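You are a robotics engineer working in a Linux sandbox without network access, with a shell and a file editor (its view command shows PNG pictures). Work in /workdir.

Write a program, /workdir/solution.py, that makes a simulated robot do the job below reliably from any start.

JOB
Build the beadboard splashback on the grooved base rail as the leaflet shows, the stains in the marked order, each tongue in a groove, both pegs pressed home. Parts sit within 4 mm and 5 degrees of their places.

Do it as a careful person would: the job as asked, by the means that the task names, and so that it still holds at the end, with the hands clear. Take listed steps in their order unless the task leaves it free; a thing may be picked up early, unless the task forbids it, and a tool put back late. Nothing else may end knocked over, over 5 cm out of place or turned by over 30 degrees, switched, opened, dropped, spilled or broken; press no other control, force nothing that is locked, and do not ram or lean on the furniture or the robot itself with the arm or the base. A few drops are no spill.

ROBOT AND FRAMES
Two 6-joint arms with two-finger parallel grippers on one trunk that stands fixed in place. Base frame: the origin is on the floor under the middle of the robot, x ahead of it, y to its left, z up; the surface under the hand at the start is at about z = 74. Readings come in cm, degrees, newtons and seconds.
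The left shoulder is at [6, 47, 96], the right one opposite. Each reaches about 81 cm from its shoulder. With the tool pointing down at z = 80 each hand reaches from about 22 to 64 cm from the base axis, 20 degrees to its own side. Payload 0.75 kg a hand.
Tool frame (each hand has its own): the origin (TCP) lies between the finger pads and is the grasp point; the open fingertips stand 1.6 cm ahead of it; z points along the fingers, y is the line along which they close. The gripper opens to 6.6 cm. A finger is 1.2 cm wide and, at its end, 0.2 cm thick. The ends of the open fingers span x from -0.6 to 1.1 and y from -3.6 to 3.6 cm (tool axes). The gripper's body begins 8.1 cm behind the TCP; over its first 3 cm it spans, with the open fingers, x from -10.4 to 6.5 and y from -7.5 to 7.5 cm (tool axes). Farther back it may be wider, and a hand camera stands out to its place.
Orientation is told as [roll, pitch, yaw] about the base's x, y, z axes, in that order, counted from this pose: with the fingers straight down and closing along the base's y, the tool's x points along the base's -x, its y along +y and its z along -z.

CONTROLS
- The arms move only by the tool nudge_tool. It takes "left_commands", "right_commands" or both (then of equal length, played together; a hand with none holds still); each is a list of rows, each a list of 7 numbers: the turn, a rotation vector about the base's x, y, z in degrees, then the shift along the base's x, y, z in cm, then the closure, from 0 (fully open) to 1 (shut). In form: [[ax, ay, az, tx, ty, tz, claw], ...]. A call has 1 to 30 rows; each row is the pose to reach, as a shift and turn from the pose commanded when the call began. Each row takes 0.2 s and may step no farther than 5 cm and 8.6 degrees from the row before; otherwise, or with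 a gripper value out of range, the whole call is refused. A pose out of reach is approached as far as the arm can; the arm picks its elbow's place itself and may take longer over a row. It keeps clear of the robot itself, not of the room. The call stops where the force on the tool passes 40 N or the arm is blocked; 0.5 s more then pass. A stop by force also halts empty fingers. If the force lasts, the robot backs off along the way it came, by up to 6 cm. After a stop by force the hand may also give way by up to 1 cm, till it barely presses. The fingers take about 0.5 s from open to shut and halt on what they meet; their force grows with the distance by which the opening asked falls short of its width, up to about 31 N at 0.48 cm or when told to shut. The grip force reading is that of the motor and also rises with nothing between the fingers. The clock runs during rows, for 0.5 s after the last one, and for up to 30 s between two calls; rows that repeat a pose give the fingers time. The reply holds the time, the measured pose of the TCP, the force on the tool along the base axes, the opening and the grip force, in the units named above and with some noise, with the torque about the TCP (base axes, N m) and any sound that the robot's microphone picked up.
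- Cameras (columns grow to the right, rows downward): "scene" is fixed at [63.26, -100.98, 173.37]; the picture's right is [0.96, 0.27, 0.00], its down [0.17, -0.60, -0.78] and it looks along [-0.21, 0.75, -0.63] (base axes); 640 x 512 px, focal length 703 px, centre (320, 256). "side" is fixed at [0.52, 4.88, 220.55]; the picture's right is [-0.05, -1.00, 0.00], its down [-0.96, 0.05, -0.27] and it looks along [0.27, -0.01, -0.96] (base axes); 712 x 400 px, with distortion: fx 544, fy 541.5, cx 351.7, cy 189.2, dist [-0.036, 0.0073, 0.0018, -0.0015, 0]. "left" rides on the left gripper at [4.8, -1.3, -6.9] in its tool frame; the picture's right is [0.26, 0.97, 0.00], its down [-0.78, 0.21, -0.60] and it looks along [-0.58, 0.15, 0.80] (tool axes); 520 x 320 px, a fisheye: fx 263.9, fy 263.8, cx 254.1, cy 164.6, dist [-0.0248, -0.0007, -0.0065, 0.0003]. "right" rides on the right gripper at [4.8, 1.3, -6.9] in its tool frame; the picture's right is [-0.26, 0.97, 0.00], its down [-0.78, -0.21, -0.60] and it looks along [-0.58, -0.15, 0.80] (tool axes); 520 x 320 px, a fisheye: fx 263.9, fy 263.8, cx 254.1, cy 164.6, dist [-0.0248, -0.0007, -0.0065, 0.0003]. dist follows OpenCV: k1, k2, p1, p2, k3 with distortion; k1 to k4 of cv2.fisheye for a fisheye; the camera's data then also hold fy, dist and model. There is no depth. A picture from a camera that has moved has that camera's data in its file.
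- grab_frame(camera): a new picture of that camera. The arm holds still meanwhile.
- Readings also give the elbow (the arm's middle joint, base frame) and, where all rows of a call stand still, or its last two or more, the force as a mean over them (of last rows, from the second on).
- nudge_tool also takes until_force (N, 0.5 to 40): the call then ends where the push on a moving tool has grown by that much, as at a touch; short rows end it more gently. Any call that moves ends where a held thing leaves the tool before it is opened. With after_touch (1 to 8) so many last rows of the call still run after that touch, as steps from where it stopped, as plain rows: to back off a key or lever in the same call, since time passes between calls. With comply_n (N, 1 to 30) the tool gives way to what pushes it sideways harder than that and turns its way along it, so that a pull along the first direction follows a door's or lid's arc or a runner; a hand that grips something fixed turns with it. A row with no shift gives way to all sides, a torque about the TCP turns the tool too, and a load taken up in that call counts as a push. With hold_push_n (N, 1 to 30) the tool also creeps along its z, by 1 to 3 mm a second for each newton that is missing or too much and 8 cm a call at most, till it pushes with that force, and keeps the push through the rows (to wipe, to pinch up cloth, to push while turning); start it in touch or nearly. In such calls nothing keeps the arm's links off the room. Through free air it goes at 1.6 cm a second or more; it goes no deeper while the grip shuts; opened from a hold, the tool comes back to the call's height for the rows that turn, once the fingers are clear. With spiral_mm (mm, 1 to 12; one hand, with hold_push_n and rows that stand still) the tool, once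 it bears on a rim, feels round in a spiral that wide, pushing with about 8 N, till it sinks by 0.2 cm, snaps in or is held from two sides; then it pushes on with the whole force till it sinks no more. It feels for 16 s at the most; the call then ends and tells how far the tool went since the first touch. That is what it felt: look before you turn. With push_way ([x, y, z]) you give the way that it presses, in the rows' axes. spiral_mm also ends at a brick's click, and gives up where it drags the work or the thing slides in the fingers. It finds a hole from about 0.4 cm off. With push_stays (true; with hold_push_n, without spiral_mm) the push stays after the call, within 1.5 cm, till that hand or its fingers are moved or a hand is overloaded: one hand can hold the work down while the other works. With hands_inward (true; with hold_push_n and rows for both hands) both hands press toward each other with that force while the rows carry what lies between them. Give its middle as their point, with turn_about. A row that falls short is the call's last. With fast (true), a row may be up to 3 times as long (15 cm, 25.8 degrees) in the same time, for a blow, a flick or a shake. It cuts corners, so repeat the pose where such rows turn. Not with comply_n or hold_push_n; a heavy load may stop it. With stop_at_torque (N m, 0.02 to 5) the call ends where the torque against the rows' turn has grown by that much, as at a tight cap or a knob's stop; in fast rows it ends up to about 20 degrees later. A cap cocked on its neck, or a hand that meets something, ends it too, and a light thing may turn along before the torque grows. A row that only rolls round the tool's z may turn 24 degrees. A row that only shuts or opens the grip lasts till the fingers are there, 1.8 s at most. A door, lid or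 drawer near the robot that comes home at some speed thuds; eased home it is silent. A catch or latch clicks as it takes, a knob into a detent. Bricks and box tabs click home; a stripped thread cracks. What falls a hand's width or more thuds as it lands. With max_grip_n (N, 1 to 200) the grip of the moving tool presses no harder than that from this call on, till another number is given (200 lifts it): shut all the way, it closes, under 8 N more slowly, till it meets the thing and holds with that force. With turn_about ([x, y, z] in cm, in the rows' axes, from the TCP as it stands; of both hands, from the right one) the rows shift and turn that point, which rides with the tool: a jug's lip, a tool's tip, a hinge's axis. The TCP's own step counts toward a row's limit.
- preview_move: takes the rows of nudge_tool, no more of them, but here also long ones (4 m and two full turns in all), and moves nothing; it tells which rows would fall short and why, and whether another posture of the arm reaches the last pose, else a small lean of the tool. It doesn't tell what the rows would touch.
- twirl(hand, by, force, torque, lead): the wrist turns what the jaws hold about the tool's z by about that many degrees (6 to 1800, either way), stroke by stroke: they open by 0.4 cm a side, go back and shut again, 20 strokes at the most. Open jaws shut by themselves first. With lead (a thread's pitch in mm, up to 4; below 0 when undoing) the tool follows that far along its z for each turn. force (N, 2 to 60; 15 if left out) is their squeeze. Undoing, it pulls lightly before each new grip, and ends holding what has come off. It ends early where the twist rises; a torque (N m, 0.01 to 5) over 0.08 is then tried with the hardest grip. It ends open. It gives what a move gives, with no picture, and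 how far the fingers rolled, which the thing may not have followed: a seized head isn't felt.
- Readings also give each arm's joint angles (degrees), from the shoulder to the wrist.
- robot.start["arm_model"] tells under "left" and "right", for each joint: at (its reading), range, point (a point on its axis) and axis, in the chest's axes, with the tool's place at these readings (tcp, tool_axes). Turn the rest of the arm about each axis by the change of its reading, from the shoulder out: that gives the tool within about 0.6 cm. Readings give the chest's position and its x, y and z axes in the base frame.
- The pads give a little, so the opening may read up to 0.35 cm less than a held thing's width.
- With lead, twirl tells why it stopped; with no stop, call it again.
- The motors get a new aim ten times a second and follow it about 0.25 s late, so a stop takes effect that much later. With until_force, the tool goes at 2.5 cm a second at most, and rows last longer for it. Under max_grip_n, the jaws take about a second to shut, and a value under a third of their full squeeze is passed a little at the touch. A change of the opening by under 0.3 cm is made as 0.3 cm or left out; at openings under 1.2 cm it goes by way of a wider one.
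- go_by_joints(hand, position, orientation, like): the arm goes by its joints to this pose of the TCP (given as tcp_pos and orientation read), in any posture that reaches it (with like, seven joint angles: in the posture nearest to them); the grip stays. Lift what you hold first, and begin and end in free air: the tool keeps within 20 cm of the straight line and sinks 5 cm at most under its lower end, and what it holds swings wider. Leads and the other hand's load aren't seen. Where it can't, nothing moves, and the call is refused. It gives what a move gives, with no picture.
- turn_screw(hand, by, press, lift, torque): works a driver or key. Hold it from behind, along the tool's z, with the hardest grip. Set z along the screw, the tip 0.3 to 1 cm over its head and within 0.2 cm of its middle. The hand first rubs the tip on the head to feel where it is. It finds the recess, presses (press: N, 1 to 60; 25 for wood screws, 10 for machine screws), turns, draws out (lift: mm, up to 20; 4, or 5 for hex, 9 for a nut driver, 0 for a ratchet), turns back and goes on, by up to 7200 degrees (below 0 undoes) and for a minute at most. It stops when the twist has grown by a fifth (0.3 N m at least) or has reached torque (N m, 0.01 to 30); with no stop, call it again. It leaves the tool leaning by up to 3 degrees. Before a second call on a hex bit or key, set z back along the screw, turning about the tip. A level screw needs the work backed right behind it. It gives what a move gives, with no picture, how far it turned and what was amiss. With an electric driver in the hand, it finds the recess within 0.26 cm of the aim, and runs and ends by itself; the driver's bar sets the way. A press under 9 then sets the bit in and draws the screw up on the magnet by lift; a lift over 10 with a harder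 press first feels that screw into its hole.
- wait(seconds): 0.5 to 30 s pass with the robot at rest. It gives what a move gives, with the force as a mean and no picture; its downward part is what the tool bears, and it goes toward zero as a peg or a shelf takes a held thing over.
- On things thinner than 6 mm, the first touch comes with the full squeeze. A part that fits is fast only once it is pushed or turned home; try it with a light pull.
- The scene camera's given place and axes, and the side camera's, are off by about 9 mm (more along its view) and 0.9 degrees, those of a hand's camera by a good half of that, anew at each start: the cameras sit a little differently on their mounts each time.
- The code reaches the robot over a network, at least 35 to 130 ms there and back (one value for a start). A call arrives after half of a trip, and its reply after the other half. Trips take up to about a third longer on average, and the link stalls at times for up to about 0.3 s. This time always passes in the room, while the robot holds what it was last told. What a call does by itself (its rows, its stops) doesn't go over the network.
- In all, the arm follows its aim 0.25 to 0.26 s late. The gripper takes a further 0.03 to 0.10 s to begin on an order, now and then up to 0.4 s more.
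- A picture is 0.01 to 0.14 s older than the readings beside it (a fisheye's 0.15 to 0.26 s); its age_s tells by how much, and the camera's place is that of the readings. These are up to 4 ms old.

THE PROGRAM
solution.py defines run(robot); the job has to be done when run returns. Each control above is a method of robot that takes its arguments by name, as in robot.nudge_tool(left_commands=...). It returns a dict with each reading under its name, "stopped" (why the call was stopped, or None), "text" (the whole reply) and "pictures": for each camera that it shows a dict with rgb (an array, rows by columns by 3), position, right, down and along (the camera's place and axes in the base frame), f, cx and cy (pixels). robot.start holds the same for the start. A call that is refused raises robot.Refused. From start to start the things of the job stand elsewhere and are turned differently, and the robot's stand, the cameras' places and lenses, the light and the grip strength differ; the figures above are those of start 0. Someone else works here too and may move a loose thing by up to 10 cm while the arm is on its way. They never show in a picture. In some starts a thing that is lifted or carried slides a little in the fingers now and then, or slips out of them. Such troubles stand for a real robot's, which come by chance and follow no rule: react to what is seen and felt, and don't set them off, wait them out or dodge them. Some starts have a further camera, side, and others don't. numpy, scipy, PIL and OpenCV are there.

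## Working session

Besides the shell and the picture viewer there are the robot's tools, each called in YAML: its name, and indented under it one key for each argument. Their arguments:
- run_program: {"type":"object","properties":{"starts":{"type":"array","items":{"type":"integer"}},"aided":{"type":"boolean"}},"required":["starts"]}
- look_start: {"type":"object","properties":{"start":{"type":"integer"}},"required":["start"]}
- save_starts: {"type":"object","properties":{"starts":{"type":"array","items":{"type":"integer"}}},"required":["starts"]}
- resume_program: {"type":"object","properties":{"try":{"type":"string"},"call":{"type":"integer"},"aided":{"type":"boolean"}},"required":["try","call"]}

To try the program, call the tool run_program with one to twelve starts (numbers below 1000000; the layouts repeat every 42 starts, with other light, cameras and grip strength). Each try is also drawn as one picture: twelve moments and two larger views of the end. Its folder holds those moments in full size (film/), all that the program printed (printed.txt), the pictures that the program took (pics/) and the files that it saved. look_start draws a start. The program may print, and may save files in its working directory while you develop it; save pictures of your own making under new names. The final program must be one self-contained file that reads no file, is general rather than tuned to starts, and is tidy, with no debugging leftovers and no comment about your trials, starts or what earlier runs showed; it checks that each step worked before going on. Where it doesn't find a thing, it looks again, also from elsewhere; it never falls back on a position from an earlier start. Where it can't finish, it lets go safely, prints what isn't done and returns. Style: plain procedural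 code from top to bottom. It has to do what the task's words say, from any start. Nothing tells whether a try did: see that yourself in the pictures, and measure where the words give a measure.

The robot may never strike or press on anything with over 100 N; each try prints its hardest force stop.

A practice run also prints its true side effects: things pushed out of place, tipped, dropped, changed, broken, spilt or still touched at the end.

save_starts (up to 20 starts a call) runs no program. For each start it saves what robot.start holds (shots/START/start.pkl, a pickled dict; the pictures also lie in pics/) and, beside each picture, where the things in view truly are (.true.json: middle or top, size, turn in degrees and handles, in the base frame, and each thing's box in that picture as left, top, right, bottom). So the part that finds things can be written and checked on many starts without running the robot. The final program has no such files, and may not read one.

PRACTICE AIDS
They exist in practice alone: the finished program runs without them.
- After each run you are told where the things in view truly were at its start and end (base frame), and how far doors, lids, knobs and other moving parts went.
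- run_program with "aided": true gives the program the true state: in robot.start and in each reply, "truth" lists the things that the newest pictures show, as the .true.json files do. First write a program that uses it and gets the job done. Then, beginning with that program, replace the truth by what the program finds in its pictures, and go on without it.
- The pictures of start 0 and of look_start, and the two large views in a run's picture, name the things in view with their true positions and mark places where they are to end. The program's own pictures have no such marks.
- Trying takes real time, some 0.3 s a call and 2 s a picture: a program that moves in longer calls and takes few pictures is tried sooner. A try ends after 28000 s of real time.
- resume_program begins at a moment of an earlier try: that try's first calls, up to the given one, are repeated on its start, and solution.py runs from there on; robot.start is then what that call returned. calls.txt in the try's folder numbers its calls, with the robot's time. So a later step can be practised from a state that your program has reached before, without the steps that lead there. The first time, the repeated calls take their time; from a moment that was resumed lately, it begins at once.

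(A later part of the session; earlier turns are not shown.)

```bash
cd /workdir && cat src/p4_vision.py src/p7_look.py
```

```text
# ---------------------------------------------------------------- pictures

def project(lens, points):
    """Pixels of points given in the camera's frame."""
    x, y, z = points[..., 0], points[..., 1], points[..., 2]
    k = lens.get("dist")
    if lens.get("model") == "fisheye":
        radius = np.hypot(x, y) + 1e-9
        angle = np.minimum(np.arctan2(radius, z), 1.5)
        scale = angle * np.polyval([*k[3::-1], 1], angle ** 2) / radius
        x, y = x * scale, y * scale
    else:
        x, y = x / np.maximum(z, 1), y / np.maximum(z, 1)
        if k is not None:
            r2 = np.minimum(x * x + y * y, 2)
            scale = np.polyval([k[4], k[1], k[0], 1], r2)
            x, y = (x * scale + 2 * k[2] * x * y + k[3] * (r2 + 2 * x * x),
                    y * scale + 2 * k[3] * x * y + k[2] * (r2 + 2 * y * y))
    return np.stack([lens["f"] * x + lens["cx"], lens.get("fy", lens["f"]) * y + lens["cy"]], -1)


def pixels(shot, points):
    return project(shot.lens, (points - shot.T[:3, 3]) @ shot.T[:3, :3])


def sample(image, uv):
    """Bilinear values of a picture at pixels uv; zero outside it."""
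    flat = uv.reshape(-1, 2).astype(np.float32)
    padded = np.pad(flat, ((0, 512 - len(flat) % 512), (0, 0))).reshape(-1, 512, 2)
    values = cv2.remap(image, padded, None, cv2.INTER_LINEAR).reshape((-1,) + image.shape[2:])
    return values[:len(flat)].reshape(uv.shape[:-1] + image.shape[2:])


def grey_gains(rgb):
    """Channel gains that make the picture's commonest tint, that of the table, neutral."""
    small = cv2.resize(rgb.astype(np.float32), None, fx=0.25, fy=0.25, interpolation=cv2.INTER_AREA).reshape(-1, 3)
    small = small[(small.min(1) > 35) & (small.max(1) < 170)]
    tints = np.log(small[:, [0, 2]] / small[:, [1]])
    centre = np.zeros(2)
    for width in (0.12, 0.08, 0.05, 0.04, 0.03, 0.03):
        weights = np.exp(-((tints - centre) ** 2).sum(1) / (2 * width ** 2)) + 1e-9
        centre = weights @ tints / weights.sum()
    return np.exp([-centre[0], 0, -centre[1]]).astype(np.float32)


def camera_pose(picture):
    turn = Rotation.from_matrix(np.array([picture["right"], picture["down"], picture["along"]]).T)
    return pose(turn.as_matrix(), picture["position"])


def make_shot(picture, gains):
    """A picture with its camera's pose, colour features, and how much each pixel looks like wood."""
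    rgb = picture["rgb"].astype(np.float32) * gains
    soft = cv2.GaussianBlur(rgb, (0, 0), 1.0)
    warmth = (soft[..., 0] - soft[..., 2]) / (soft.sum(2) + 40)
    mix = np.array([[1 / 3, 1 / 3, 1 / 3], [1.5, 0, -1.5], [-0.5, 1, -0.5]], np.float32)
    sharp = np.zeros(warmth.shape, np.uint8)
    sharp[3:-3, 3:-3] = 1
    if picture.get("model") == "fisheye":
        rows, columns = np.indices(warmth.shape)
        sharp[np.hypot(columns - picture["cx"], rows - picture["cy"]) > 0.96 * picture["f"]] = 0
    shot = Record(lens={k: v for k, v in picture.items() if k != "rgb"}, T=camera_pose(picture), rgb=soft, sharp=sharp,
                  features=cv2.GaussianBlur(rgb, (0, 0), 0.6) @ mix.T, wood=np.clip((warmth - 0.02) / 0.05, 0, 1))
    sort_pixels(shot, np.zeros(warmth.shape, bool))
    return shot


def sort_pixels(shot, robot):
    """Finds the table's brightness, how unlike the table each pixel is, and which pixels can be used.

    Those that may show the robot cannot; for edges, only those are left out that are as dark and grey as it is.
    """
    grey = shot.rgb.mean(2)
    shot.usable = shot.sharp * ~robot
    spots = apply(state.fixture.T, grid(np.arange(-30, 30.1), np.arange(-22, 12.1), [0]))
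    uv = pixels(shot, spots[in_view(shot, spots)])
    greys = sample(grey, uv)[sample(shot.wood, uv) < 0.2]
    shot.level = level = np.percentile(greys, 60) if len(greys) > 25 else 110.0
    bright = (grey - min(1.4 * level, 0.55 * level + 115)) / min(0.3 * level, 0.3 * (255 - level))
    shot.solid = np.maximum(shot.wood, np.clip(bright, 0, 1)).astype(np.float32)
    dull = (robot & (shot.wood < 0.5) & (grey < 0.9 * level)).astype(np.uint8)
    shot.for_edges = shot.sharp * (cv2.dilate(cv2.erode(dull, np.ones((3, 3), np.uint8)), np.ones((7, 7), np.uint8)) == 0)


def solids(things):
    """All boxes of these things: inverse poses, centres, half sizes."""
    boxes = [(inv(t.T), box.mean(0), (box[1] - box[0]) / 2) for t in things for box in t.shape.boxes]
    return [np.array(column) for column in zip(*boxes)]


def first_hit(origin, rays, things):
    """How far along each ray (in lengths of the ray) the first of the things is met; infinite if none."""
    if not things:
        return np.full(len(rays), np.inf)
    inverses, centres, halves = solids(things)
    start = (inverses[:, :3, :3] @ origin + inverses[:, :3, 3] - centres)[..., None]
    way = inverses[:, :3, :3] @ rays.T + 1e-9
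    middle, half = -start / way, halves[..., None] / abs(way)
    near, far = (middle - half).max(1), (middle + half).min(1)
    return np.where((near < far) & (near > 0), near, np.inf).min(0)


def in_view(shot, points, for_edges=False):
    usable = sample(shot.for_edges if for_edges else shot.usable, pixels(shot, points))
    return (usable > 0) & ((points - shot.T[:3, 3]) @ shot.T[:3, 2] > 1)


def outline(shot, thing):
    """The visible points of a thing's outline: place, pixel, outward normal, whether the table is behind, weight."""
    eye = shot.T[:3, 3]
    S = thing.shape.samples @ thing.T[:3, :3].T
    S[:, 0] += thing.T[:3, 3]
    facing = np.einsum("nij,nj->ni", S[:, 2:], eye - S[:, 0]) > 0
    S = S[facing[:, 0] != facing[:, 1]]
    S = S[in_view(shot, S[:, 0], for_edges=True)]
    points, runs = S[:, 0], S[:, 1]
    outward = unit(np.cross(runs, points - eye))
    outward *= np.sign((outward * (S[:, 2] + S[:, 3])).sum(1))[:, None]
    uv = pixels(shot, points)
    along = (pixels(shot, points + 0.1 * runs) - uv) * 10
    normals = unit(along[:, ::-1] * [1, -1])
    normals *= np.sign(((pixels(shot, points + 0.05 * outward) - uv) * normals).sum(1))[:, None]
    distance = norm(points - eye, axis=1)
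    others = obstacles(thing) + [thing]
    clear = first_hit(eye, points + 0.07 * unit(S[:, 2] + S[:, 3]) - eye, others) > 1 - 0.02 / distance
    clear &= norm(along, axis=1) * distance / shot.lens["f"] > 0.15 * norm(runs, axis=1)
    beside = points + outward * (2.5 * distance / shot.lens["f"])[:, None] - eye
    clear &= np.isinf(first_hit(eye, beside, [thing])) | (thing.kind == "fixture")
    ground = apply(inv(state.fixture.T), eye + beside * ((TABLE - eye[2]) / np.minimum(beside[:, 2], -1e-6))[:, None])
    plain = np.isinf(first_hit(eye, beside, others)) & (abs(ground[:, 0]) < 48) & (abs(ground[:, 1] + 2) < 24)
    weights = np.minimum(norm(along, axis=1) / 4, 1)
    return points[clear], uv[clear], normals[clear], plain[clear], weights[clear]


def edge_profiles(shot, uv, normals, plain, offsets):
    """Along each normal: the picture's gradient, and how much it looks like a thing's outline (0 to 1)."""
    line = uv[:, None] + offsets[None, :, None] * normals[:, None]
    across, along = normals[:, None], normals[:, None, ::-1] * [1, -1]
    change = sum(sample(shot.features, line - across / 2 + k * along) -
                 sample(shot.features, line + across / 2 + k * along) for k in (-0.8, 0.8)) / 2
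    gradient = norm(change, axis=2)
    solid, wood = (np.clip(1.6 * (sample(image, line - 2.5 * across) - sample(image, line + 2.5 * across)), 0, 1)
                   for image in (shot.solid, shot.wood))
    likeness = gradient ** 2 / (gradient ** 2 + 50) * np.where(plain[:, None], solid, 0.3 + 0.5 * wood)
    return gradient, likeness * sample(shot.for_edges, line)


def edge_rows(shot, points, uv, normals, centre):
    """How far each outline point moves along its normal, in pixels, for a small shift and turn about centre."""
    slope = np.stack([((pixels(shot, points + 0.01 * e) - uv) * normals).sum(1) / 0.01 for e in np.eye(3)], 1)
    return np.c_[slope, np.cross(points - centre, slope)]


def best_guess(rows, likeness, weights, offsets, mean, covariance):
    """The shift and turn, drawn about mean, that lays the outline best on the edges."""
    random = np.random.default_rng(len(rows))
    step = offsets[1] - offsets[0]
    centre, spread, stiffness = mean, covariance, inv(covariance)
    for _ in range(7):
        blur = max(1.0, 0.25 * np.sqrt(np.mean(((rows @ spread) * rows).sum(1))))
        table = cv2.GaussianBlur(likeness.astype(np.float32), (0, 0), blur / step, sigmaY=0.01,
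                                 borderType=cv2.BORDER_CONSTANT) * (weights * blur)[:, None]
        guesses = centre + random.normal(size=(700, 6)) @ np.linalg.cholesky(spread).T
        columns = np.clip(np.rint((guesses @ rows.T - offsets[0]) / step), 0, len(offsets) - 1).astype(int)
        scores = table[np.arange(len(rows)), columns].sum(1)
        scores -= 0.004 * weights.sum() * (((guesses - mean) @ stiffness) * (guesses - mean)).sum(1)
        best = guesses[np.argsort(-scores)[:35]]
        centre, spread = best.mean(0), 0.9 * np.cov(best.T) + 0.1 * spread
    return centre


def fit_outline(shots, thing, mover, covariance):
    """Moves mover (the thing, or the shot's camera) until the thing's outline lies on the pictures' edges.

    Returns the share of the outline that found an edge, its length, and the normal equations of the edges.
    """
    sign = 1 if mover is thing else -1
    expected, stiffness = mover.T.copy(), inv(covariance)
    result = Record(share=0.0, length=0.0, H=np.zeros((6, 6)), g=np.zeros(6))
    for stage, reach in enumerate((None, None, 4.0, 2.5, 2.0)):
        seen = [(shot, *outline(shot, thing)) for shot in shots]
        seen = [entry for entry in seen if len(entry[1])]
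        if sum(len(entry[1]) for entry in seen) < 8:
            return result
        rows = sign * np.concatenate([edge_rows(s, P, uv, n, mover.T[:3, 3]) for s, P, uv, n, _, _ in seen])
        weights = np.concatenate([entry[5] for entry in seen])
        if reach is None:
            spread = covariance * (1.0, 0.15)[stage]
            doubt = np.sqrt(np.mean(((rows @ spread) * rows).sum(1)))
            if doubt < 1.2:
                continue
            offsets = np.linspace(-1, 1, 81) * min(3.5 * doubt + 3, 70)
        else:
            offsets = np.arange(-reach - 0.5, reach + 0.6, 0.5)
        profiles = [edge_profiles(s, uv, n, plain, offsets) for s, _, uv, n, plain, _ in seen]
        gradient, likeness = (np.concatenate(column) for column in zip(*profiles))
        if reach is None:
            mover.T = nudged(mover.T, best_guess(rows, likeness, weights, offsets, np.zeros(6), spread))
            continue
        peaks = (gradient[:, 1:-1] >= gradient[:, :-2]) & (gradient[:, 1:-1] > gradient[:, 2:])
        merit = peaks * likeness[:, 1:-1] * np.sqrt(gradient[:, 1:-1]) * np.exp(-(offsets[1:-1] / reach) ** 2)
        index, column = np.arange(len(rows)), merit.argmax(1) + 1
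        before, peak, after = (gradient[index, column + k] for k in (-1, 0, 1))
        found = offsets[column] + np.clip(0.25 * (before - after) / np.minimum(before - 2 * peak + after, -1e-6), -1, 1)
        trust = likeness[index, column] * (merit.max(1) > 0)
        move, away = np.zeros(6), gap(mover.T, expected)
        for _ in range(5):
            misses = rows @ move - found
            pull = weights * trust / (1 + (misses / (0.3 * reach)) ** 2) ** 2 / 0.7 ** 2
            result.H = rows.T @ (rows * pull[:, None])
            move -= np.linalg.solve(result.H + stiffness, rows.T @ (pull * misses) + stiffness @ (away + move))
        mover.T = nudged(mover.T, move)
        misses = rows @ move - found
        result.g = rows.T @ (pull * misses)
        result.length = weights.sum()
        near = abs(misses) < np.clip(0.1 * norm(rows[:, :3], axis=1), 1, 1.6)
        result.share = weights[near & (trust > 0.12)].sum() / result.length
    return result


def spread_of(T, shifts, turns):
    """Covariance in the base's axes from standard deviations (cm, degrees) along the axes of T."""
    axes = np.kron(np.eye(2), T[:3, :3])
    return axes @ np.diag(np.r_[shifts, np.multiply(turns, DEG)] ** 2) @ axes.T


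# ---------------------------------------------------------------- looking

def cover(shot, things, margin):
    """Which pixels these things cover, grown by margin."""
    mask = np.zeros_like(shot.usable)
    for thing in things:
        for low, high in thing.shape.boxes + [[-margin], [margin]]:
            long = np.argmax(high - low)
            cuts = np.linspace(low[long], high[long], 2 + int((high - low)[long] / 5))
            for a, b in zip(cuts, cuts[1:]):
                low[long], high[long] = a, b
                points = apply(inv(shot.T) @ thing.T, grid(*np.linspace(low, high, 3).T))
                points = points[points[:, 2] > 0.3 * norm(points, axis=1)]
                if len(points) > 2:
                    cv2.fillConvexPoly(mask, cv2.convexHull(project(shot.lens, points).round().astype(np.int32)), 1)
    return mask > 0


def hand_shot(arm, picture):
    shot = make_shot(picture, arm.gains)
    arm.joints = shot.joints = joints_for(arm, shot.T @ inv(arm.mount))
    shot.T = tool_pose(arm) @ camera_mount(arm)
    shot.other_arm = cover(shot, body_of(other(arm)), 0.3)
    sort_pixels(shot, own_fingers(arm, shot) | shot.other_arm)
    register(arm, shot)
    if arm.held:
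        arm.held.T = tool_pose(arm) @ arm.grip
        shot.T = tool_pose(arm) @ camera_mount(arm)
    return shot


def is_gone(shot, thing):
    """Whether the picture shows bare table where the thing should lie."""
    box = thing.shape.boxes[0]
    points = apply(thing.T, box.mean(0) + 0.8 * np.linspace(-0.5, 0.5, 9)[:, None] * (box[1] - box[0]) * (np.ptp(box, axis=0) > 5))
    eye = shot.T[:3, 3]
    seen = in_view(shot, points) & (first_hit(eye, points - eye, obstacles(thing)) > 1) & (norm(points - eye, axis=1) < 40)
    solid = sample(cv2.dilate(shot.solid, np.ones((7, 7), np.uint8)), pixels(shot, points))
    return (solid[seen] < 0.2).sum() > 2


def take_shot(arm):
    """A picture from the hand's camera, with its true pose; things that it shows to have been moved count as lost."""
    time.sleep(0.3)
    shot = hand_shot(arm, state.robot.grab_frame(camera=arm.name)["pictures"][arm.name])
    for thing in state.things:
        if thing.where == "table" and is_gone(shot, thing):
            thing.where = "lost"
    return shot


def frames_along(ways):
    """Poses whose z axes point along these ways."""
    ways = unit(np.asarray(ways, float))
    return spin(2, np.arctan2(ways[..., 1], ways[..., 0])) @ spin(1, np.arccos(ways[..., 2]))


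def line_of_sight(arm):
    """The way, in the tool's axes, in which the camera sees past the fingers and what they hold."""
    ways = unit(np.array([(-0.34, 0.09 * arm.side, 0.94), (-0.25, 0.5, 0.9), (-0.25, -0.5, 0.9)]))
    if not arm.held:
        return ways[0]
    rays = unit(apply(arm.grip, arm.held.shape.skin) - camera_mount(arm)[:3, 3])
    return ways[(ways @ rays.T).max(1).argmin()]


def viewpoint(arm, target, toward, distance, subject=None):
    """Joint readings from which the camera sees target, as nearly as may be from the side that toward points to."""
    random = np.random.default_rng(2)
    ways = unit(unit(np.array(toward, float)) + random.normal(size=(90, 3)) * np.linspace(0, 0.8, 90)[:, None])
    ranges = distance * np.exp((0.5 + random.normal(size=90)) * np.linspace(0, 0.35, 90)).clip(0.8, None)
    rolls = spin(2, np.arange(16) * np.pi / 8) @ inv(frames_along(line_of_sight(arm)))
    tools = frames_along(-ways)[:, None] @ rolls
    eyes = target + ranges[:, None] * ways
    tools[..., :3, 3] = eyes[:, None] - tools[..., :3, :3] @ camera_mount(arm)[:3, 3]
    u = solve(arm, tools)
    hidden = first_hit(target, eyes - target, obstacles(subject, state.fixture) + body_of(other(arm))) < 1
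    costs = 3 * norm(ways - ways[0], axis=1) + 3 * abs(np.log(ranges / distance)) + 5 * hidden
    costs = (costs[:, None] + strain(u) + 0.25 * np.nan_to_num(norm(u - arm.joints, axis=2))).ravel()
    u = u.reshape(-1, 6)[np.argsort(costs)[:min(300, np.isfinite(costs).sum())]]
    for group in np.array_split(u, 10):
        free = np.nonzero(free_way(arm, group, 0 if arm.held else OPENING) > 2.5)[0]
        if len(free):
            return group[free[0]]
    if distance > 45:
        raise Setback(f"the {arm.name} camera finds no place to look from")
    return viewpoint(arm, target, toward, 1.5 * distance, subject)


def nearer_arm(point):
    return state.arms[int(point[1] < 0)]


def look_at(arm, target, toward, distance=22.0, subject=None):
    """A picture of target, from the side that toward (in the panel's axes) points to."""
    travel(arm, viewpoint(arm, target, state.fixture.T[:3, :3] @ toward, distance, subject))
    if not arm.held and arm.opening < OPENING:
        set_fingers([arm], OPENING)
    return take_shot(arm)


def spread_about(T, shifts, turns, thing):
    """Covariance of a thing's pose when it shifts and turns by these deviations about the frame T."""
    lever = np.eye(6)
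    lever[:3, 3:] = np.cross(np.eye(3), thing.T[:3, 3] - T[:3, 3]).T
    return lever @ spread_of(T, shifts, turns) @ lever.T


def look_over_half(arm):
    """Pictures of the arm's half of the table, from above and from the front."""
    rest(other(arm))
    views = ((20, -10, (0, -0.2, 1)), (28, -14, (0.4, -0.4, 1)), (24, 4, (0.2, -0.1, 1)),
             (8, 6, (0.4, -0.2, 1)), (4, -12, (0.3, 0, 1)), (12, -2, (0.1, -1, 0.8)))
    return [look_at(arm, in_panel(-arm.side * x, y)[:3, 3], np.multiply(toward, (-arm.side, 1, 1)), 32) for x, y, toward in views]


def look_over_table():
    return [shot for arm in state.arms for shot in look_over_half(arm)]


def survey():
    """Takes each camera over its half of the table, and learns from that where the hands truly are."""
    firsts = [hand_shot(arm, state.robot.start["pictures"][arm.name]) for arm in state.arms]
    shots = []
    for arm, first in zip(state.arms, firsts):
        own = [first] + look_over_half(arm)
        if len(arm.sightings) < 3:
            raise GiveUp(f"the {arm.name} camera does not find the rail")
        arm.finger_fit = fit_fingers(arm, own)
        calibrate(arm)
        for shot in own:
            sort_pixels(shot, own_fingers(arm, shot) | shot.other_arm)
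            register(arm, shot)
        shots += own
    return shots
```

```bash
cd /workdir && grep -v "^ *[0-9.]* *\(  shut\|  follow\|  come_up\|  rub\|  wood\|  tight\)" runs/035_start208/log.txt | awk 'length<260' | sed -n '/put_cap/,$p' | head -120; cat dev/tong2.py
```

```text
[1307s c490] > put_cap cap@[ -0.4 -14.3   1.1]
[1307s c490] > take_cap cap@[ -0.4 -14.3   1.1]
[1320s c492] > pick_up left+right cap@[ -0.4 -14.3   1.1] .
[1335s c498] fit cap table [105, 106] 0.70 L104 [-0.02 -0.01 -0.01  0.   -0.01  0.03]
[1335s c498] fit cap table [107, 108] 0.70 L104 [-0.02 -0.01 -0.01  0.   -0.01  0.03]
[1341s c501]   shut [ 0.09  0.09  0.06  0.23  0.22 -0.11] [-0.05  0.02 -0.1   0.08 -0.27 -0.16] [3.56, 3.56]
[1349s c504] STOP stopped in row 12 (right hand): the held thing left the tool; the commanded [[24.0, 26.0, 0.0, 71.0, 9.0, 78.0, 110.0], [28.0, 33.0, 0.0, 62.0, 17.0, 76.0, 114.0]]
[1349s c504]   !! put_cap Setback the cap slipped out of the fingers ['put_cap:1921', 'lower_cap:1906', 'move_thing:1689', 'straight:883', 'glide:2646', 'glide:844', 'send:822']
[1349s c504] > recover
[1352s c506] > search cap@[ 0.  -3.5 22.2]
[1375s c514] find cap@[ -2.8 -10.2   1. ] True [-0. -0.  1.] [109]
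[1387s c516] > put_cap cap@[ -2.8 -10.2   1. ]
[1387s c516] > take_cap cap@[ -2.8 -10.2   1. ]
[1387s c516] > pick_up left+right cap@[ -2.8 -10.2   1. ] .
[1398s c521] fit cap table [110, 111] 0.80 L223 [-0.01  0.03 -0.02  0.01  0.05 -0.08]
[1404s c524]   shut [0.03 0.11 0.03 0.14 0.11 0.01] [ 0.06 -0.09 -0.04 -0.04  0.04 -0.26] [3.56, 3.56]
[1412s c529] fit cap hand [112, 113] 0.95 L149 [ 0.02 -0.09 -0.21  0.15 -0.15  0.12]
[1418s c532]   follow False [ 0.24 -0.1   1.21 -0.53 -0.97  0.08] [ 0.18 -0.02  1.25  0.53 -1.14  0.06] [ 6.1 -2.  13.5]
[1419s c535] fit cap hand [114, 115] 0.94 L147 [ 0.01 -0.04 -0.1   0.08  0.31 -0.15]
[1424s c537]   follow False [ 0.15 -0.08  1.22 -0.43 -0.51 -0.14] [ 0.07  0.01  1.18  0.29 -0.39 -0.05] [-2.2  1.5  7.6]
[1425s c540] fit cap hand [116, 117] 0.94 L147 [ 0.01 -0.04 -0.    0.09  0.02 -0.14]
[1430s c542]   follow False [ 0.23 -0.15  1.23 -0.5  -0.25  0.03] [ 0.18 -0.06  1.09 -0.   -0.23 -0.02] [ 7.3 -2.4 11.9]
[1432s c545] fit cap hand [118, 119] 0.89 L149 [ 0.01  0.01 -0.08  0.05  0.24  0.02]
[1438s c548]   follow False [ 0.24 -0.04  1.15 -0.31 -0.94  0.08] [ 0.2   0.07  1.24  0.57 -0.84  0.2 ] [ 4.9 -0.2 15.7]
[1439s c551] fit cap hand [120, 121] 0.93 L147 [ 0.01  0.    0.02  0.02 -0.03  0.  ]
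[1445s c554]   follow False [ 0.23 -0.06  1.17 -0.34 -0.92  0.01] [ 0.22  0.01  1.33  0.91 -1.    0.14] [ 5.9 -2.4 14.6]
[1461s c563] fit cap panel [122, 123] 0.54 L276 [-0.02 -0.    0.12 -0.09 -0.    0.01]
[1461s c563] fit cap panel [124, 125] 0.93 L269 [ 0.87 -0.06  1.04  2.54  0.    0.02]
[1461s c563]   wood cap None 0.93 0.95 21622
[1461s c563] inspect cap [0.87 1.04 2.54]
[1461s c563] > press_down cap@[-0.9  0.1 19.7] . 18
[1470s c566]   come_up right -0.02 [11.3  8.   2.3]
[1472s c567]   press [-0.14 -0.15 -0.63 -0.46  1.26 -0.01] [7.1 6.1 8.3]
[1474s c568]   press [-0.12 -0.19 -0.76 -0.5   1.13 -0.02] [ 6.3  4.4 13. ]
[1475s c569]   press [-0.42 -0.27 -0.99 -0.65  1.98 -0.03] [-1.3 -0.2 14.2]
[1476s c570]   press [-0.47 -0.28 -1.   -0.73  2.14 -0.02] [-1.   0.6 15.8]
[1486s c576] fit cap panel [126, 127] 0.95 L267 [-0.27  0.11 -0.24 -1.83  0.02  0.09]
[1486s c576]   wood cap None 0.95 0.95 22238
[1486s c576] inspect cap [0.61 0.8  0.72]
[1486s c576] > press_down cap@[-0.6 -0.1 19.5] . 18
[1494s c579]   come_up right 0.35 [2.7 2.4 3.6]
[1496s c580]   press [-0.35 -0.24 -0.51 -1.03  1.85  0.17] [2.5 0.9 3.7]
[1498s c581]   press [-0.39 -0.26 -0.81 -0.83  1.5   0.15] [-5.8 -3.7 10.5]
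[1500s c582]   press [-0.45 -0.28 -0.86 -0.9   1.83  0.05] [ 1.6  2.9 18.8]
[1500s c583]   press [-0.45 -0.28 -0.86 -0.9   1.83  0.06] [ 1.8  2.4 16.8]
[1510s c589] fit cap panel [128, 129] 0.15 L270 [-0.15 -0.01  0.11  0.18 -0.43 -0.01]
[1510s c589] fit cap panel [130, 131] 0.44 L269 [-0.21 -0.06  0.72  1.88 -0.    0.08]
[1510s c589]   wood cap None 0.00 0.34 21437
[1510s c589]   !! put_cap Setback the cap is not to be seen in its place ['put_cap:1924', 'inspect:2607', 'inspect:1755']
[1510s c589] > recover
[1510s c589] > search cap@[-0.  -0.  18.7]
[1525s c594] fit cap panel [132, 133] 0.09 L233 [ 0.    0.01 -0.07 -0.01  0.08  0.  ]
[1525s c594] fit cap panel [134, 135] 0.24 L218 [ 0.04  0.01 -1.49  0.52 -3.27 -0.21]
[1525s c594]   wood cap None 0.00 0.73 21683
[1543s c601] find cap@[-0.  -0.  18.7] False [-0.  0.  1.] [136]
[1598s c626] find cap@[-0.1 -4.5  1.2] True [-0.01  0.    1.  ] [137]
[1606s c627] > put_cap cap@[-0.1 -4.5  1.2]
[1606s c627] > take_cap cap@[-0.1 -4.5  1.2]
[1606s c627] > park_cap cap@[-0.1 -4.5  1.2]
[1606s c627] > lay_down cap@[-0.1 -4.5  1.2] . .
[1606s c627] > drag_clear cap@[-0.1 -4.5  1.2]
[1629s c631]   come_up left 0.71 [ 1.3 -0.5  7.2]
[1635s c634] > search cap@[-0.1 -7.5  1.2]
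[1651s c642] find cap@[ 2.  -6.5  1.1] True [0.01 0.   1.  ] [138]
[1651s c642] > pick_up left cap@[ 2.  -6.5  1.1] .
[1674s c647] fit cap table [139] 0.90 L114 [-0.   -0.02 -0.01  0.03 -0.02 -0.06]
[1679s c650]   shut [-0.01  0.06 -0.1   0.19 -0.01  0.05] [3.76]
[1711s c660] fit cap table [140] 0.44 L115 [ 0.02  0.16 -0.    0.   -0.01 -0.13]
[1711s c660] fit cap table [141] 0.48 L116 [-0.94  0.17 -0.01  0.    0.01 -0.12]
[1711s c660] > search cap@[ -3.4 -15.2   1.2]
[1736s c670] find cap@[ -5.6 -15.3   1.1] True [-0. -0.  1.] [142]
[1746s c671] > pick_up left+right cap@[ -5.6 -15.3   1.1] .
[1756s c677] fit cap table [143, 144] 0.94 L211 [-0.    0.03 -0.01  0.    0.   -0.06]
[1762s c680]   shut [-0.17 -0.01 -0.08 -0.    0.15 -0.2 ] [-0.01 -0.05 -0.04 -0.25  0.08 -0.24] [3.56, 3.56]
[1772s c685] fit cap hand [145, 146] 0.81 L133 [-0.01 -0.17 -0.28  0.17  0.83 -0.12]
[1776s c687]   follow False [ 0.28 -0.08  1.25 -0.1  -0.66  0.19] [ 0.21  0.04  0.88  0.2  -0.42  0.06] [ 8.8 -2.7 12. ]
[1777s c690] fit cap hand [147, 148] 0.83 L134 [-0.    0.01  0.14 -0.07 -0.38  0.03]
[1782s c692]   follow False [ 0.15 -0.08  1.34 -0.35 -0.88  0.28] [ 0.07  0.04  1.06  0.17 -0.67  0.13] [10.1 -4.2 10.1]
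[1783s c695] fit cap hand [149, 150] 0.83 L133 [ 0.01  0.03 -0.02 -0.02  0.06  0.08]
[1788s c697]   follow False [ 0.23  0.02  1.23 -0.1  -0.37  0.03] [ 0.17  0.07  0.79  0.   -0.23  0.01] [ 8.9 -4.6 11.1]
[1789s c700] fit cap hand [151, 152] 0.84 L136 [-0.01 -0.02  0.06 -0.04 -0.18 -0.04]
[1794s c702]   follow False [ 0.22  0.04  1.25 -0.12 -0.81  0.04] [ 0.19  0.16  1.46  0.49 -1.02  0.08] [ 9.6 -5.2 10.4]
[1795s c705] fit cap hand [153, 154] 0.84 L136 [-0.02 -0.04 -0.1   0.    0.24 -0.1 ]
[1800s c707]   follow False [ 0.18 -0.02  1.25 -0.18 -0.68 -0.03] [ 0.14  0.06  1.04  0.05 -0.38  0.04] [ 8.1 -5.  11.1]
[1817s c716] fit cap panel [155, 156] 0.59 L276 [-0.03 -0.08  0.54  1.19 -1.28  0.03]
[1817s c716] fit cap panel [157, 158] 0.92 L275 [-0.03 -0.09  0.61  4.2  -1.34  0.25]
[1817s c716]   wood cap None 0.92 0.93 21501
[1817s c716] inspect cap [0.1  0.61 4.42]
[1817s c716] > press_down cap@[ 0.   0.1 19.3] . 18
[1825s c719]   come_up left 0.13 [ 0.8 -1.6  3.6]
[1827s c720]   press [-0.24  0.13 -0.12  0.22  1.19 -0.15] [ 4.7 -2.6  8. ]
[1829s c721]   press [-0.18  0.17 -0.19  0.09  0.69 -0.18] [ 1.7 -1.4 15.9]
[1830s c722]   press [-0.46  0.26 -0.22  0.34  1.48 -0.28] [-4.4  1.  19.8]
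[1831s c723]   press [-0.47  0.26 -0.21  0.44  1.47 -0.28] [-4.   1.3 18.8]
[1840s c729] fit cap panel [159, 160] 0.93 L275 [-0.03 -0.01  0.02  0.09  0.01 -0.05]
[1840s c729]   wood cap None 0.93 0.93 21322
[1840s c729] inspect cap [0.12 0.62 4.5 ]
[1840s c729] > press_down cap@[ 0.1  0.1 19.3] . 18
[1849s c732]   come_up left 0.11 [ 0.5 -0.7  3.5]
[1850s c733]   press [-0.25  0.13 -0.18  0.32  1.18 -0.24] [-1.9 -0.7  7.7]
[1852s c734]   press [-0.2   0.11 -0.19  0.2   0.89 -0.21] [ 0.7 -1.3 15.7]
[1854s c735]   press [-0.39  0.2  -0.24  0.44  1.38 -0.27] [-1.2 -0.4 21.8]
[1854s c736]   press [-0.39  0.2  -0.24  0.44  1.38 -0.27] [-0.9 -0.4 20.6]
[1864s c742] fit cap panel [161, 162] 0.93 L276 [-0.01 -0.01  0.    0.13 -0.   -0.08]
[1864s c742]   wood cap None 0.93 0.92 21161
[1864s c742] inspect cap [0.13 0.63 4.62]
[1864s c742] > press_down cap@[ 0.1  0.1 19.3] . 18
[1873s c745]   come_up left 0.08 [ 0.6 -0.1  3.5]
[1874s c746]   press [-0.26  0.21 -0.18  0.42  1.18 -0.25] [-2.7  1.2  7.5]
[1876s c747]   press [-0.22  0.17 -0.21  0.2   0.9  -0.3 ] [-0.8 -0.3 15.6]
[1878s c748]   press [-0.35  0.28 -0.25  0.52  1.27 -0.26] [-0.5 -0.4 20.6]
[1878s c749]   press [-0.35  0.28 -0.25  0.52  1.27 -0.26] [ 0.7 -0.4 20. ]
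[1881s c750]   !! put_cap Setback the cap does not sit down on the posts ['put_cap:1930']
[1881s c750] > recover
[1890s c752] > put_cap cap@[ 0.1  0.1 19.3]
[1890s c752] > take_cap cap@[ 0.1  0.1 19.3]
[1890s c752] > pick_up left+right cap@[ 0.1  0.1 19.3] .
[1903s c758] fit cap panel [163, 164] 0.75 L155 [-0.16  0.05 -0.01  0.01 -0.05 -0.51]
[1909s c761]   shut [ 0.    0.06 -0.06  0.33  0.14 -0.03] [ 0.01 -0.01 -0.08 -0.12 -0.12  0.29] [3.58, 3.58]
[1913s c766] fit cap hand [165, 166] 0.74 L96 [-0.01 -0.14 -0.03 -0.13  0.12 -0.09]
exec(open('/workdir/dev/common.py').read())
data=pickle.load(open('/tmp/tong.pkl','rb'))
def like(shots,thing):
    L=[];W=[];Z=[]
    for s in shots:
        P,uv,n,plain,w=outline(s,thing)
        L.append(edge_profiles(s,uv,n,plain,np.array([-1,-.5,0,.5,1]))[1]); W.append(w); Z.append(apply(inv(thing.T),P)[:,2])
    L,W,Z=map(np.concatenate,(L,W,Z)); ten=(Z<-5.4)|(Z>7.9)
    return [W@L[:,2]/W.sum(), W@L[:,1:4].max(1)/W.sum(), W@L.max(1)/W.sum()]
def reach_out(shots,post):
    o=[]
    for side in (1,-1):
        v=[]
        for s in shots:
            rb=s.features[...,1]
            ln=[apply(post.T,grid([x*side],[y*np.sign(post.T[2,1])],np.arange(-5,7.5,.5))) for x,y in ((2.05,.19),(1.2,1.3))]
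            eye=s.T[:3,3]; ok=in_view(s,ln[0])&in_view(s,ln[1])&(first_hit(eye,ln[0]-eye,[post])>1)
            if ok.sum()>4: v.append(np.median((sample(rb,pixels(s,ln[0]))/sample(rb,pixels(s,ln[1])))[ok]))
        o.append(np.mean(v) if v else np.nan)
    return o
R=[]
for name,st,shots,turned in data:
    vars(state).update(vars(pickle.loads(st)))
    post=things_of('tongued post')[0]; post.shape=SHAPES['tongued post']
    for s in shots: refit([s],post,lying_doubts(post))
    T0=post.T; doubt=lying_doubts(post)[0]; out=[]
    for T in (T0,T0@shift(.2)@spin(2,np.pi)):
        post.T=T; sh=fit_outline(shots,post,post,doubt).share
        out.append([sh]+like(shots,post))
    out=np.array(out)
    post.T=T0; post.shape=SHAPES['grooved post']; fit_outline(shots,post,post,doubt); ro=np.array(reach_out(shots,post))
    out=np.c_[out,ro]
    if turned: out=out[::-1]
    R.append((name,out))
M=np.array([o[0]-o[1] for _,o in R])
print('margin pct\n',np.nanpercentile(M,[0,2,5,10,50,100],axis=0),np.isnan(M).sum(0))
for c in (0,2,4):
    for k in np.argsort(M[:,c])[:4]: print(c,R[k][0],R[k][1][0],M[k])
```

```bash
cd /workdir && cat dev/tong1.py dev/common.py dev/res.py dev/mk.sh; cat dev/x.py; ls runs/035_start208 | head -50 | tr '\n' ' '; ls runs/035_start208/*.pkl; cat src/p6_motion.py
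```

```text
exec(open('/workdir/dev/common.py').read())
import re,os
data=[]
for d in sorted(glob.glob('/workdir/runs/0[23]*_start*')):
    if not os.path.exists(d+'/log.txt'): continue
    txt=open(d+'/log.txt').read()
    m=re.search(r' c(\d+)\] saved (s\d+)\n[^\n]*> settle_tongue(.*?) c(\d+)\] turned (\w+)',txt,re.S)
    if not m or '!!' in m.group(3): continue
    name=os.path.basename(d)
    try:
        load_st(f'{d}/{m.group(2)}.pkl'); p=pic_files(name)
        ks=sorted(k for k in p if int(m.group(1))<k<=int(m.group(4)))
        shots=[]
        for k in ks:
            arm=state.arms['right' in os.path.basename(p[k])]; arm.width=6.6
            shots.append(hand_shot(arm,load_pic(p[k])))
    except Exception as e: print(name,type(e),e); continue
    if len(shots)!=2: continue
    turned=(m.group(5)=='True')!=(name=='035_start236')
    data.append((name,pickle.dumps(state),shots,turned))
pickle.dump(data,open('/tmp/tong.pkl','wb')); print(len(data),[n[:3]+n[9:] for n,*_ in data if _[-1]])
import pickle,json,time,sys,glob
sys.path.insert(0,'/workdir/dev')
from sheet import sheet
for f in sorted(glob.glob('/workdir/src/p*.py')): exec(compile(open(f).read(),f,'exec'))
np.set_printoptions(precision=2,suppress=True,linewidth=200)
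D6=np.r_[1,1,1,1/DEG,1/DEG,1/DEG]
def drawn(shot,things,sc=1.5,mask=False):
    im=np.clip(shot.rgb[...,::-1],0,255).astype(np.uint8)
    if mask: im[shot.usable==0,0]=120
    im=cv2.resize(im,None,fx=sc,fy=sc,interpolation=cv2.INTER_CUBIC)
    for t in things:
        P,uv,n,plain,w=outline(shot,t)
        for u,s in zip(uv,plain): cv2.circle(im,tuple(int(x) for x in ((u+.5)*sc-.5)*16),10,(0,255,0) if s else (255,80,0),-1,cv2.LINE_AA,4)
    return im
def truth_pose(x):
    n=x['name']; a=x['yaw']*DEG; c=x['centre']
    if 'board' in n: return 'board',shift(*c)@spin(2,a)
    if 'post' in n: return n,shift(*c)@spin(2,a)@spin(0,np.pi/2)@shift(-.2*(n[0]=='t'))
    if 'cap' in n: return 'cap',shift(*c)@spin(2,a)
    if 'peg' in n: return 'peg',shift(*c)@spin(2,a)@spin(0,np.pi/2)
    return None,None
def world_from_truth(tr,loose=True):
    b=np.array([x['centre'] for x in tr if 'board' in x['name']]); dx=round(b[:,0].min()-29.8); dy=round(b[:,1].max()-35.5)
    state.things=[]; state.fixture=add_thing('fixture',shift(49.5+dx,-1+dy,74)@spin(2,-np.pi/2),'fixed')
    for x in tr:
        k,T=truth_pose(x)
        if k and (loose or k=='board'): add_thing(k,T,'rack' if k=='board' else 'table').stain=x['name'].split()[0]
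    return dx,dy
def truth_of(s): return json.load(open(f'/workdir/shots/{s}/pics/000_side.true.json'))['things']
def fake_world(s):
    st=pickle.load(open(f'/workdir/shots/{s}/start.pkl','rb'))
    state.arms=[make_arm(st,h) for h in('left','right')]
    for a in state.arms:
        begin_calibration(a,st['pictures'][a.name]); a.joints=a.aim=np.array([-8*a.side,-5,85,0,85,0])*DEG
    return world_from_truth(truth_of(s))
def gname(g):
    z=g.G[:3,2]; t=np.degrees(np.arctan2(z[1-g.closing],-z[2])); return f"{'EF'[g.closing]}z{(g.G[2,3]):.0f}t{t:.0f}"

def load_survey(f):
    d=pickle.load(open(f,'rb')); place_fixture(d['fixture']); shots=[]
    for r in d['rec']:
        s=make_shot(r['pic'],r['gains']); s.T=r['T']; hide(s,r['usable']==0); s.share=r['share']; s.rec=r; shots.append(s)
    return d,shots
SURVEYS=sorted(glob.glob('/workdir/runs/*/survey.pkl'))
from PIL import Image
def load_pic(f):
    p=json.load(open(f[:-4]+'.json')); p['rgb']=np.array(Image.open(f).convert('RGB')); return p
def load_st(f):
    s,n=pickle.load(open(f,'rb')); vars(state).update(vars(s))
    for t in state.things: t.shape=SHAPES[t.kind]
def pic_files(d):
    calls=[l.split() for l in open(f'/workdir/runs/{d}/calls.txt') if l[0].isdigit()]; out={}; k=0
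    for c in calls:
        k+=1
        if c[-1]=='grab_frame': out[int(c[0])]=None
    fs=sorted([f for f in glob.glob(f'/workdir/runs/{d}/pics/*.png') if not f.split('/')[-1].startswith('000')],key=lambda f:int(f.split('/')[-1].split('_')[0]))
    return dict(zip(list(out)[::-1],fs[::-1]))
def run(robot):
    load_state(RES,robot); t0=time.process_time()
    for t in state.things: t.shape=SHAPES[t.kind]; t.stayed=getattr(t,'stayed',False)
    for a in state.arms: a.failed_at=getattr(a,'failed_at',[])
    try: REST()
    except (GiveUp,Setback) as e: print('gave up',e)
    say(panel_truth()); print(str(getattr(DEV,'bad',[]))[:500])
#!/bin/bash
cd /workdir; cat src/p*.py dev/hooks.py "$@" > solution.py; python3 -m py_compile solution.py
RES='/workdir/runs/028_start93/s20.pkl'
def peek(arm,peg,tag):
    DEV.tr=[]; r=state.robot.grab_frame(camera=arm.name); tr=[x for x in DEV.tr if 'peg' in x['name']]
    c=vars(arm).copy(); arm.sightings=list(arm.sightings); s=hand_shot(arm,r['pictures'][arm.name]); n=dump(s,[peg],tag); vars(arm).update(c)
    print(tag,n,[(x['centre'],x['yaw'],x['tilt']) for x in tr],'w',arm.width,'err',gap(tool_pose(arm),aimed_pose(arm))*D6,'F',arm.wrench[:3])
def REST():
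    arm=state.arms[1]; peg=things_of('peg')[1]
    c=peg_costs(arm,peg,obstacles(peg))+handling_costs(arm,peg,HEAD_GRASPS,raised(peg.T)); g=HEAD_GRASPS[c.argmin()]
    rest(other(arm))
    set_fingers([arm],min(arm.opening,g.opening)); travel(arm,solve(arm,peg.T@g.G@BACK_OFF[-1])); set_fingers([arm],g.opening)
    confirm([take_shot(arm)],peg,lying_doubts(peg)); print('peg',peg.T[:3,3])
    straight([arm],[peg.T@g.G@BACK_OFF[-2]],1.5); peek(arm,peg,'4cm')
    straight([arm],[peg.T@g.G@shift(z=-1.5)],.7); peek(arm,peg,'1.5cm')
    straight([arm],[shift(z=-PEG_DIP)@peg.T@g.G],.7); peek(arm,peg,'down')
    set_fingers([arm],0); peek(arm,peg,'shut')
calls.txt f001.jpg f002.jpg f003.jpg f004.jpg f005.jpg f006.jpg f007.jpg f008.jpg f009.jpg f010.jpg f011.jpg f012.jpg f013.jpg f014.jpg f015.jpg f016.jpg f017.jpg f018.jpg f019.jpg f020.jpg f021.jpg f022.jpg f023.jpg f024.jpg f025.jpg f026.jpg f027.jpg f028.jpg f029.jpg f030.jpg f031.jpg f032.jpg f033.jpg f034.jpg f035.jpg f036.jpg f037.jpg f038.jpg f039.jpg f040.jpg f041.jpg f042.jpg f043.jpg f044.jpg f045.jpg f046.jpg f047.jpg f048.jpg f049.jpg runs/035_start208/s01.pkl
runs/035_start208/s02.pkl
runs/035_start208/s03.pkl
runs/035_start208/s04.pkl
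runs/035_start208/s05.pkl
runs/035_start208/s06.pkl
runs/035_start208/s07.pkl
runs/035_start208/s08.pkl
runs/035_start208/s09.pkl
runs/035_start208/s10.pkl
runs/035_start208/s11.pkl
runs/035_start208/s12.pkl
runs/035_start208/s13.pkl
runs/035_start208/s14.pkl
runs/035_start208/s15.pkl
runs/035_start208/s16.pkl
runs/035_start208/s17.pkl
runs/035_start208/s18.pkl
runs/035_start208/search093.pkl
runs/035_start208/search109.pkl
runs/035_start208/search136.pkl
runs/035_start208/search138.pkl
runs/035_start208/search142.pkl
# ---------------------------------------------------------------- room to move

FINGER_TAPER = np.array([(-7.5, -3, 3, 2.8), (-5.5, -2.7, 2.7, 2.6), (-2.5, -1.6, 1.7, 2.0), (1.6, -0.25, 0.9, 0.25)])
AMPLE = 3.0
TABLE_HALF_WIDTH = 60.0
ROBOT_STAND = Record(boxes=np.array([[(-20, -58, 70), (18.2, 58, 83.2)]]))


def hand_balls(arm, opening):
    """Balls (x, y, z, radius) in the tool's frame that cover the hand."""
    balls = [(4.8, -1.3 * arm.side, -6.9, 2.2), (0, 0, -12, 4.4), (0, 0, -16, 4.4), (0, 0, -20, 4.4)]
    for z in (1.6, 0.7, -0.3, -1.4, -2.5, -4, -5.5, -7):
        low, high, thick = (np.interp(z, FINGER_TAPER[:, 0], FINGER_TAPER[:, k]) for k in (1, 2, 3))
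        balls += [(x, side * (opening / 2 + y), z, 0) for x in np.linspace(low, high, 2 if z > -2 else 3)
                  for y in (0, thick) for side in (-1, 1)]
    return np.r_[balls, grid([-1.6, 1.6], np.linspace(-6.2, 6.2, 6), [-9.2], [2]),
                 grid([-8.8, -6.8, -4.6], [-0.9, 0.9], [-11.4, -9.1], [2.1])]


def hand_shape(arm, opening):
    half, camera = opening / 2, -1.3 * arm.side
    return Record(boxes=np.array([(-1.4, 1.5, -half - 1.4, half + 1.4, -1, 1.6),
                                  (-2.7, 2.7, -half - 2.6, half + 2.6, -7.5, -1), (-3, 3, -7.5, 7.5, -11, -7.5),
                                  (-3.6, 3.6, -3.6, 3.6, -23, -8), (-10.4, -3, -2.3, 2.3, -13, -7.5),
                                  (3, 6.5, camera - 1.6, camera + 1.6, -9, -5.3)]).reshape(-1, 3, 2).transpose(0, 2, 1))


def body_of(arm):
    """The hand, forearm and upper arm as things."""
    frames = true_links(arm, arm.joints)
    limb = Record(boxes=np.array([[(-4, -4, -3), (4.5, 4, 33)]]))
    return [Record(T=frames[6], shape=hand_shape(arm, arm.width)), Record(T=frames[2], shape=limb),
            Record(T=frames[1] @ spin(1, arm.crank), shape=limb)]


def other(arm):
    return state.arms[arm is state.arms[0]]


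def room(points, radii, things):
    """For each set of balls (sets by balls by 3), their least distance from the things, up to AMPLE."""
    least = np.full(len(points), AMPLE)
    for thing in things:
        boxes = thing.shape.boxes
        low, high = boxes[:, 0].min(0), boxes[:, 1].max(0)
        extent = abs(thing.T[:3, :3]) @ (high - low) / 2 + AMPLE
        sets, balls = np.nonzero((abs(points - apply(thing.T, (low + high) / 2)) < extent + radii[:, None]).all(2))
        local = apply(inv(thing.T), points[sets, balls])[:, None]
        beyond = np.maximum(boxes[:, 0] - local, local - boxes[:, 1])
        distance = norm(np.maximum(beyond, 0), axis=2) + np.minimum(beyond.max(2), 0)
        np.minimum.at(least, sets, distance.min(1) - radii[balls])
    return least


def clearance(arm, path, opening, things, carried=()):
    """The least distance of the arm, and of points that it carries, pose by pose: from the things, and from the table."""
    frames = true_links(arm, path)
    hand, fore = hand_balls(arm, opening), grid([0], [0], np.arange(2, 29, 4), [4.2])
    hand = np.r_[hand, np.c_[np.reshape(carried, (-1, 3)), np.zeros(len(carried))]]
    points = np.concatenate([apply(frames[6], hand[:, :3]), apply(frames[2], fore[:, :3])], 1)
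    radii = np.r_[hand[:, 3], fore[:, 3]]
    sideways = abs((points[:, :len(hand)] - state.fixture.T[:3, 3]) @ state.fixture.T[:3, 0]) + hand[:, 3]
    stand = Record(T=base_error(arm, arm.corrections), shape=ROBOT_STAND)
    return np.array([np.minimum(room(points, radii, [*things, stand]), TABLE_HALF_WIDTH - sideways.max(1)),
                     (points[..., 2] - radii).min(1) - TABLE + 0.2])


def free_way(arm, path, opening=0.0):
    """Clearance along a path for the arm as it is now (or opened wider), with what it holds, from everything else."""
    carried = apply(arm.grip, arm.held.shape.skin) if arm.held else ()
    return clearance(arm, path, max(arm.width, opening), obstacles(arm.held) + body_of(other(arm)), carried).min(0)


def joint_line(corners):
    """Joint readings along straight lines through the corners, at most some 2 cm apart at the hand."""
    counts = np.ceil(abs(np.diff(corners, axis=0)) @ [60, 55, 45, 25, 30, 12] / 2).astype(int)
    return np.concatenate([np.linspace(a, b, count, endpoint=False)
                           for a, b, count in zip(corners, corners[1:], counts)] + [corners[-1:], corners[-1:]])


def ways_out(arm, u):
    """The joint readings u, and those from which the tool is drawn back or up by a few cm with the most room."""
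    tool = true_links(arm, u)[-1]
    moves = grid((-7, 0, 7), (-7, 0, 7), (0, 5, 10)) - 3 * tool[:3, 2]
    outs = solve(arm, np.array([shift(*move) @ tool for move in moves]))
    outs = outs[np.isfinite(strain(outs)) & (abs(outs - u).max(1) < 45 * DEG)]
    least = sum(free_way(arm, u + share * (outs - u)) for share in (0.25, 0.5, 1)) if len(outs) else []
    return np.r_[[u], outs[np.argsort(least)[:-4:-1]]]


def find_route(arm, goal):
    """A short path of joint readings to goal that keeps clear of everything, or None."""
    random = np.random.default_rng(1)
    start = arm.joints
    ends = free_way(arm, np.array([start, goal]))
    if ends[1] < min(ends[0], 0) - 0.5:
        return None
    exits, entries = ways_out(arm, start), ways_out(arm, goal)
    routes = [np.array([start, a, b, goal]) for a in exits for b in entries]
    for size in np.geomspace(0.15, 1.2, 400):
        a, b = random.choice(exits), random.choice(entries)
        vias = a + np.sort(random.uniform(-0.1, 1.1, (2, 1)), 0) * (b - a)
        vias += size * (random.normal(size=(2, 6)) * [0.3, 0.25, 0.3, 0.4, 0.4, 0.4] + [0, -0.4, 0.1, 0, 0, 0])
        routes.append(np.r_[[start, a], np.clip(vias, JOINT_LOW + 0.05, JOINT_HIGH - 0.05), [b, goal]])
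    tight = None
    for corners in sorted(routes, key=lambda c: norm(np.diff(c, axis=0) * [3, 3, 2, 1, 1, 1], axis=1).sum()):
        path = joint_line(corners)
        steps = np.arange(len(path))
        ample, least = (np.minimum(most, np.minimum(ends[0] + growth * steps, ends[1] + growth * steps[::-1]) - 0.3)
                        for most, growth in ((2.2, 0.2), (1.0, 0.05)))
        need = least if tight is None else ample
        if (free_way(arm, path[::5]) >= need[::5]).all():
            free = free_way(arm, path)
            if (free >= ample).all():
                return path
            if tight is None and (free >= least).all():
                tight = path
    return tight


# ---------------------------------------------------------------- moving

class Setback(Exception):
    """Raised when a step has not gone as planned and has to be begun anew."""


def take_in(reply):
    """Notes a reply's readings, and moves what is held along with the hands."""
    for arm in state.arms:
        take_reading(arm, reply)
        if arm.held:
            arm.held.T = tool_pose(arm) @ arm.grip


def send(arms, paths, touching=False):
    """One call that takes the arms through joint readings, a row each."""
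    commands, ends = {}, []
    for arm, path in zip(arms, paths):
        if not np.isfinite(path).all():
            raise Setback("a pose is out of reach")
        origin, slack, rows = links(arm, arm.command)[-1], arm.slack, []
        for before, u in zip(np.r_[[arm.aim], path], path):
            slack = np.clip(slack + (u - before) / (0.1 * DEG), -1, 1)
            command = u + lag(arm, u, slack)
            move = gap(links(arm, command)[-1], origin)
            rows.append([*(move[3:] / DEG).tolist(), *move[:3].tolist(), 1 - arm.opening / OPENING])
        commands[arm.name + "_commands"] = rows
        ends.append((path[-1], command, slack))
    reply = state.robot.nudge_tool(**commands)
    take_in(reply)
    fell_short = False
    for arm, end in zip(arms, ends):
        arm.aim, arm.command, arm.slack = end
        far_off = not touching and abs(arm.joints - arm.aim).max() > 3 * DEG
        if reply["stopped"] or far_off:
            arm.slack = np.zeros(6)
            arm.aim, arm.command = arm.joints, arm.joints + lag(arm, arm.joints, arm.slack)
        elif not touching:
            arm.command += 0.5 * (arm.joints - arm.aim)
        fell_short |= far_off
    for arm in arms:
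        if arm.held and arm.opening == 0 and arm.width < 0.25:
            raise Setback(f"the {arm.held.kind} slipped out of the fingers")
    if (reply["stopped"] or fell_short) and not touching:
        raise Setback("the arm did not get where it was sent")
    return reply


def glide(arms, paths, pace=3.0, touching=False):
    """Takes the arms along paths of joint readings, easing in and out, at most pace cm a row."""
    paths = [np.r_[[arm.aim], path] for arm, path in zip(arms, paths)]
    if not np.isfinite(paths).all():
        raise Setback("a pose is out of reach")
    steps = []
    for arm, path in zip(arms, paths):
        tools = links(arm, path)[-1]
        moves = np.array([gap(B, A) for A, B in zip(tools, tools[1:])])
        steps += [norm(moves[:, :3], axis=1) / pace, norm(moves[:, 3:], axis=1) / (1.9 * DEG * pace),
                  abs(np.diff(path, axis=0)).max(1) / (2.5 * DEG * pace)]
    progress = np.r_[0, np.cumsum(np.max(steps, 0) + 1e-6)]
    calls = int(np.ceil(progress[-1] / 22))
    for call in range(calls):
        share = np.linspace(0, 1, 2 + int(1.3 * progress[-1] / calls))[1:]
        marks = (call + 0.5 * share + 0.25 * (1 - np.cos(np.pi * share))) * progress[-1] / calls
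        reply = send(arms, [np.stack([np.interp(marks, progress, u) for u in path.T], 1) for path in paths], touching)
    return reply


def resting_joints(arm):
    return np.array([-18 * arm.side, -8, 85, 0, 85, 0]) * DEG


def travel(arm, goal):
    """Takes the arm through free air to these joint readings; if need be, empty hands go up and aside first."""
    if not np.isfinite(goal).all():
        raise Setback("a pose is out of reach")
    path = find_route(arm, goal)
    for mover in (other(arm), arm):
        if path is None and not (mover.held and mover is not arm):
            aside = find_route(mover, resting_joints(mover))
            if aside is not None:
                glide([mover], [aside[1:]])
                path = find_route(arm, goal)
    if path is None:
        raise Setback(f"the {arm.name} arm finds no free way")
    glide([arm], [path[1:]])


def rest(arm):
    """Takes the arm up and aside."""
    if abs(arm.joints - resting_joints(arm)).max() > 3 * DEG:
        travel(arm, resting_joints(arm))


def aimed_pose(arm):
    return true_links(arm, arm.aim)[-1]


def straight(arms, goals, pace=1.0, touching=False):
    """Moves the tools along straight lines to their goals."""
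    count = max(len(between(aimed_pose(arm), goal)) for arm, goal in zip(arms, goals))
    lines = [np.array([nudged(aimed_pose(arm), f * gap(goal, aimed_pose(arm))) for f in np.linspace(0, 1, count)[1:]])
             for arm, goal in zip(arms, goals)]
    return glide(arms, [solve(arm, line) for arm, line in zip(arms, lines)], pace, touching)


def touch_table(arm):
    """Lowers the fingertips, which are just over the table, onto it, and takes the pressure off them again."""
    straight([arm], [shift(z=-0.3) @ aimed_pose(arm)], 0.3, touching=True)
    arm.aim, arm.slack = arm.joints, np.zeros(6)
    send([arm], [arm.aim[None]], touching=True)


def set_fingers(arms, opening):
    if any(arm.opening != opening for arm in arms):
        for arm in arms:
            arm.opening = opening
        send(arms, [arm.aim[None] for arm in arms], touching=True)
```

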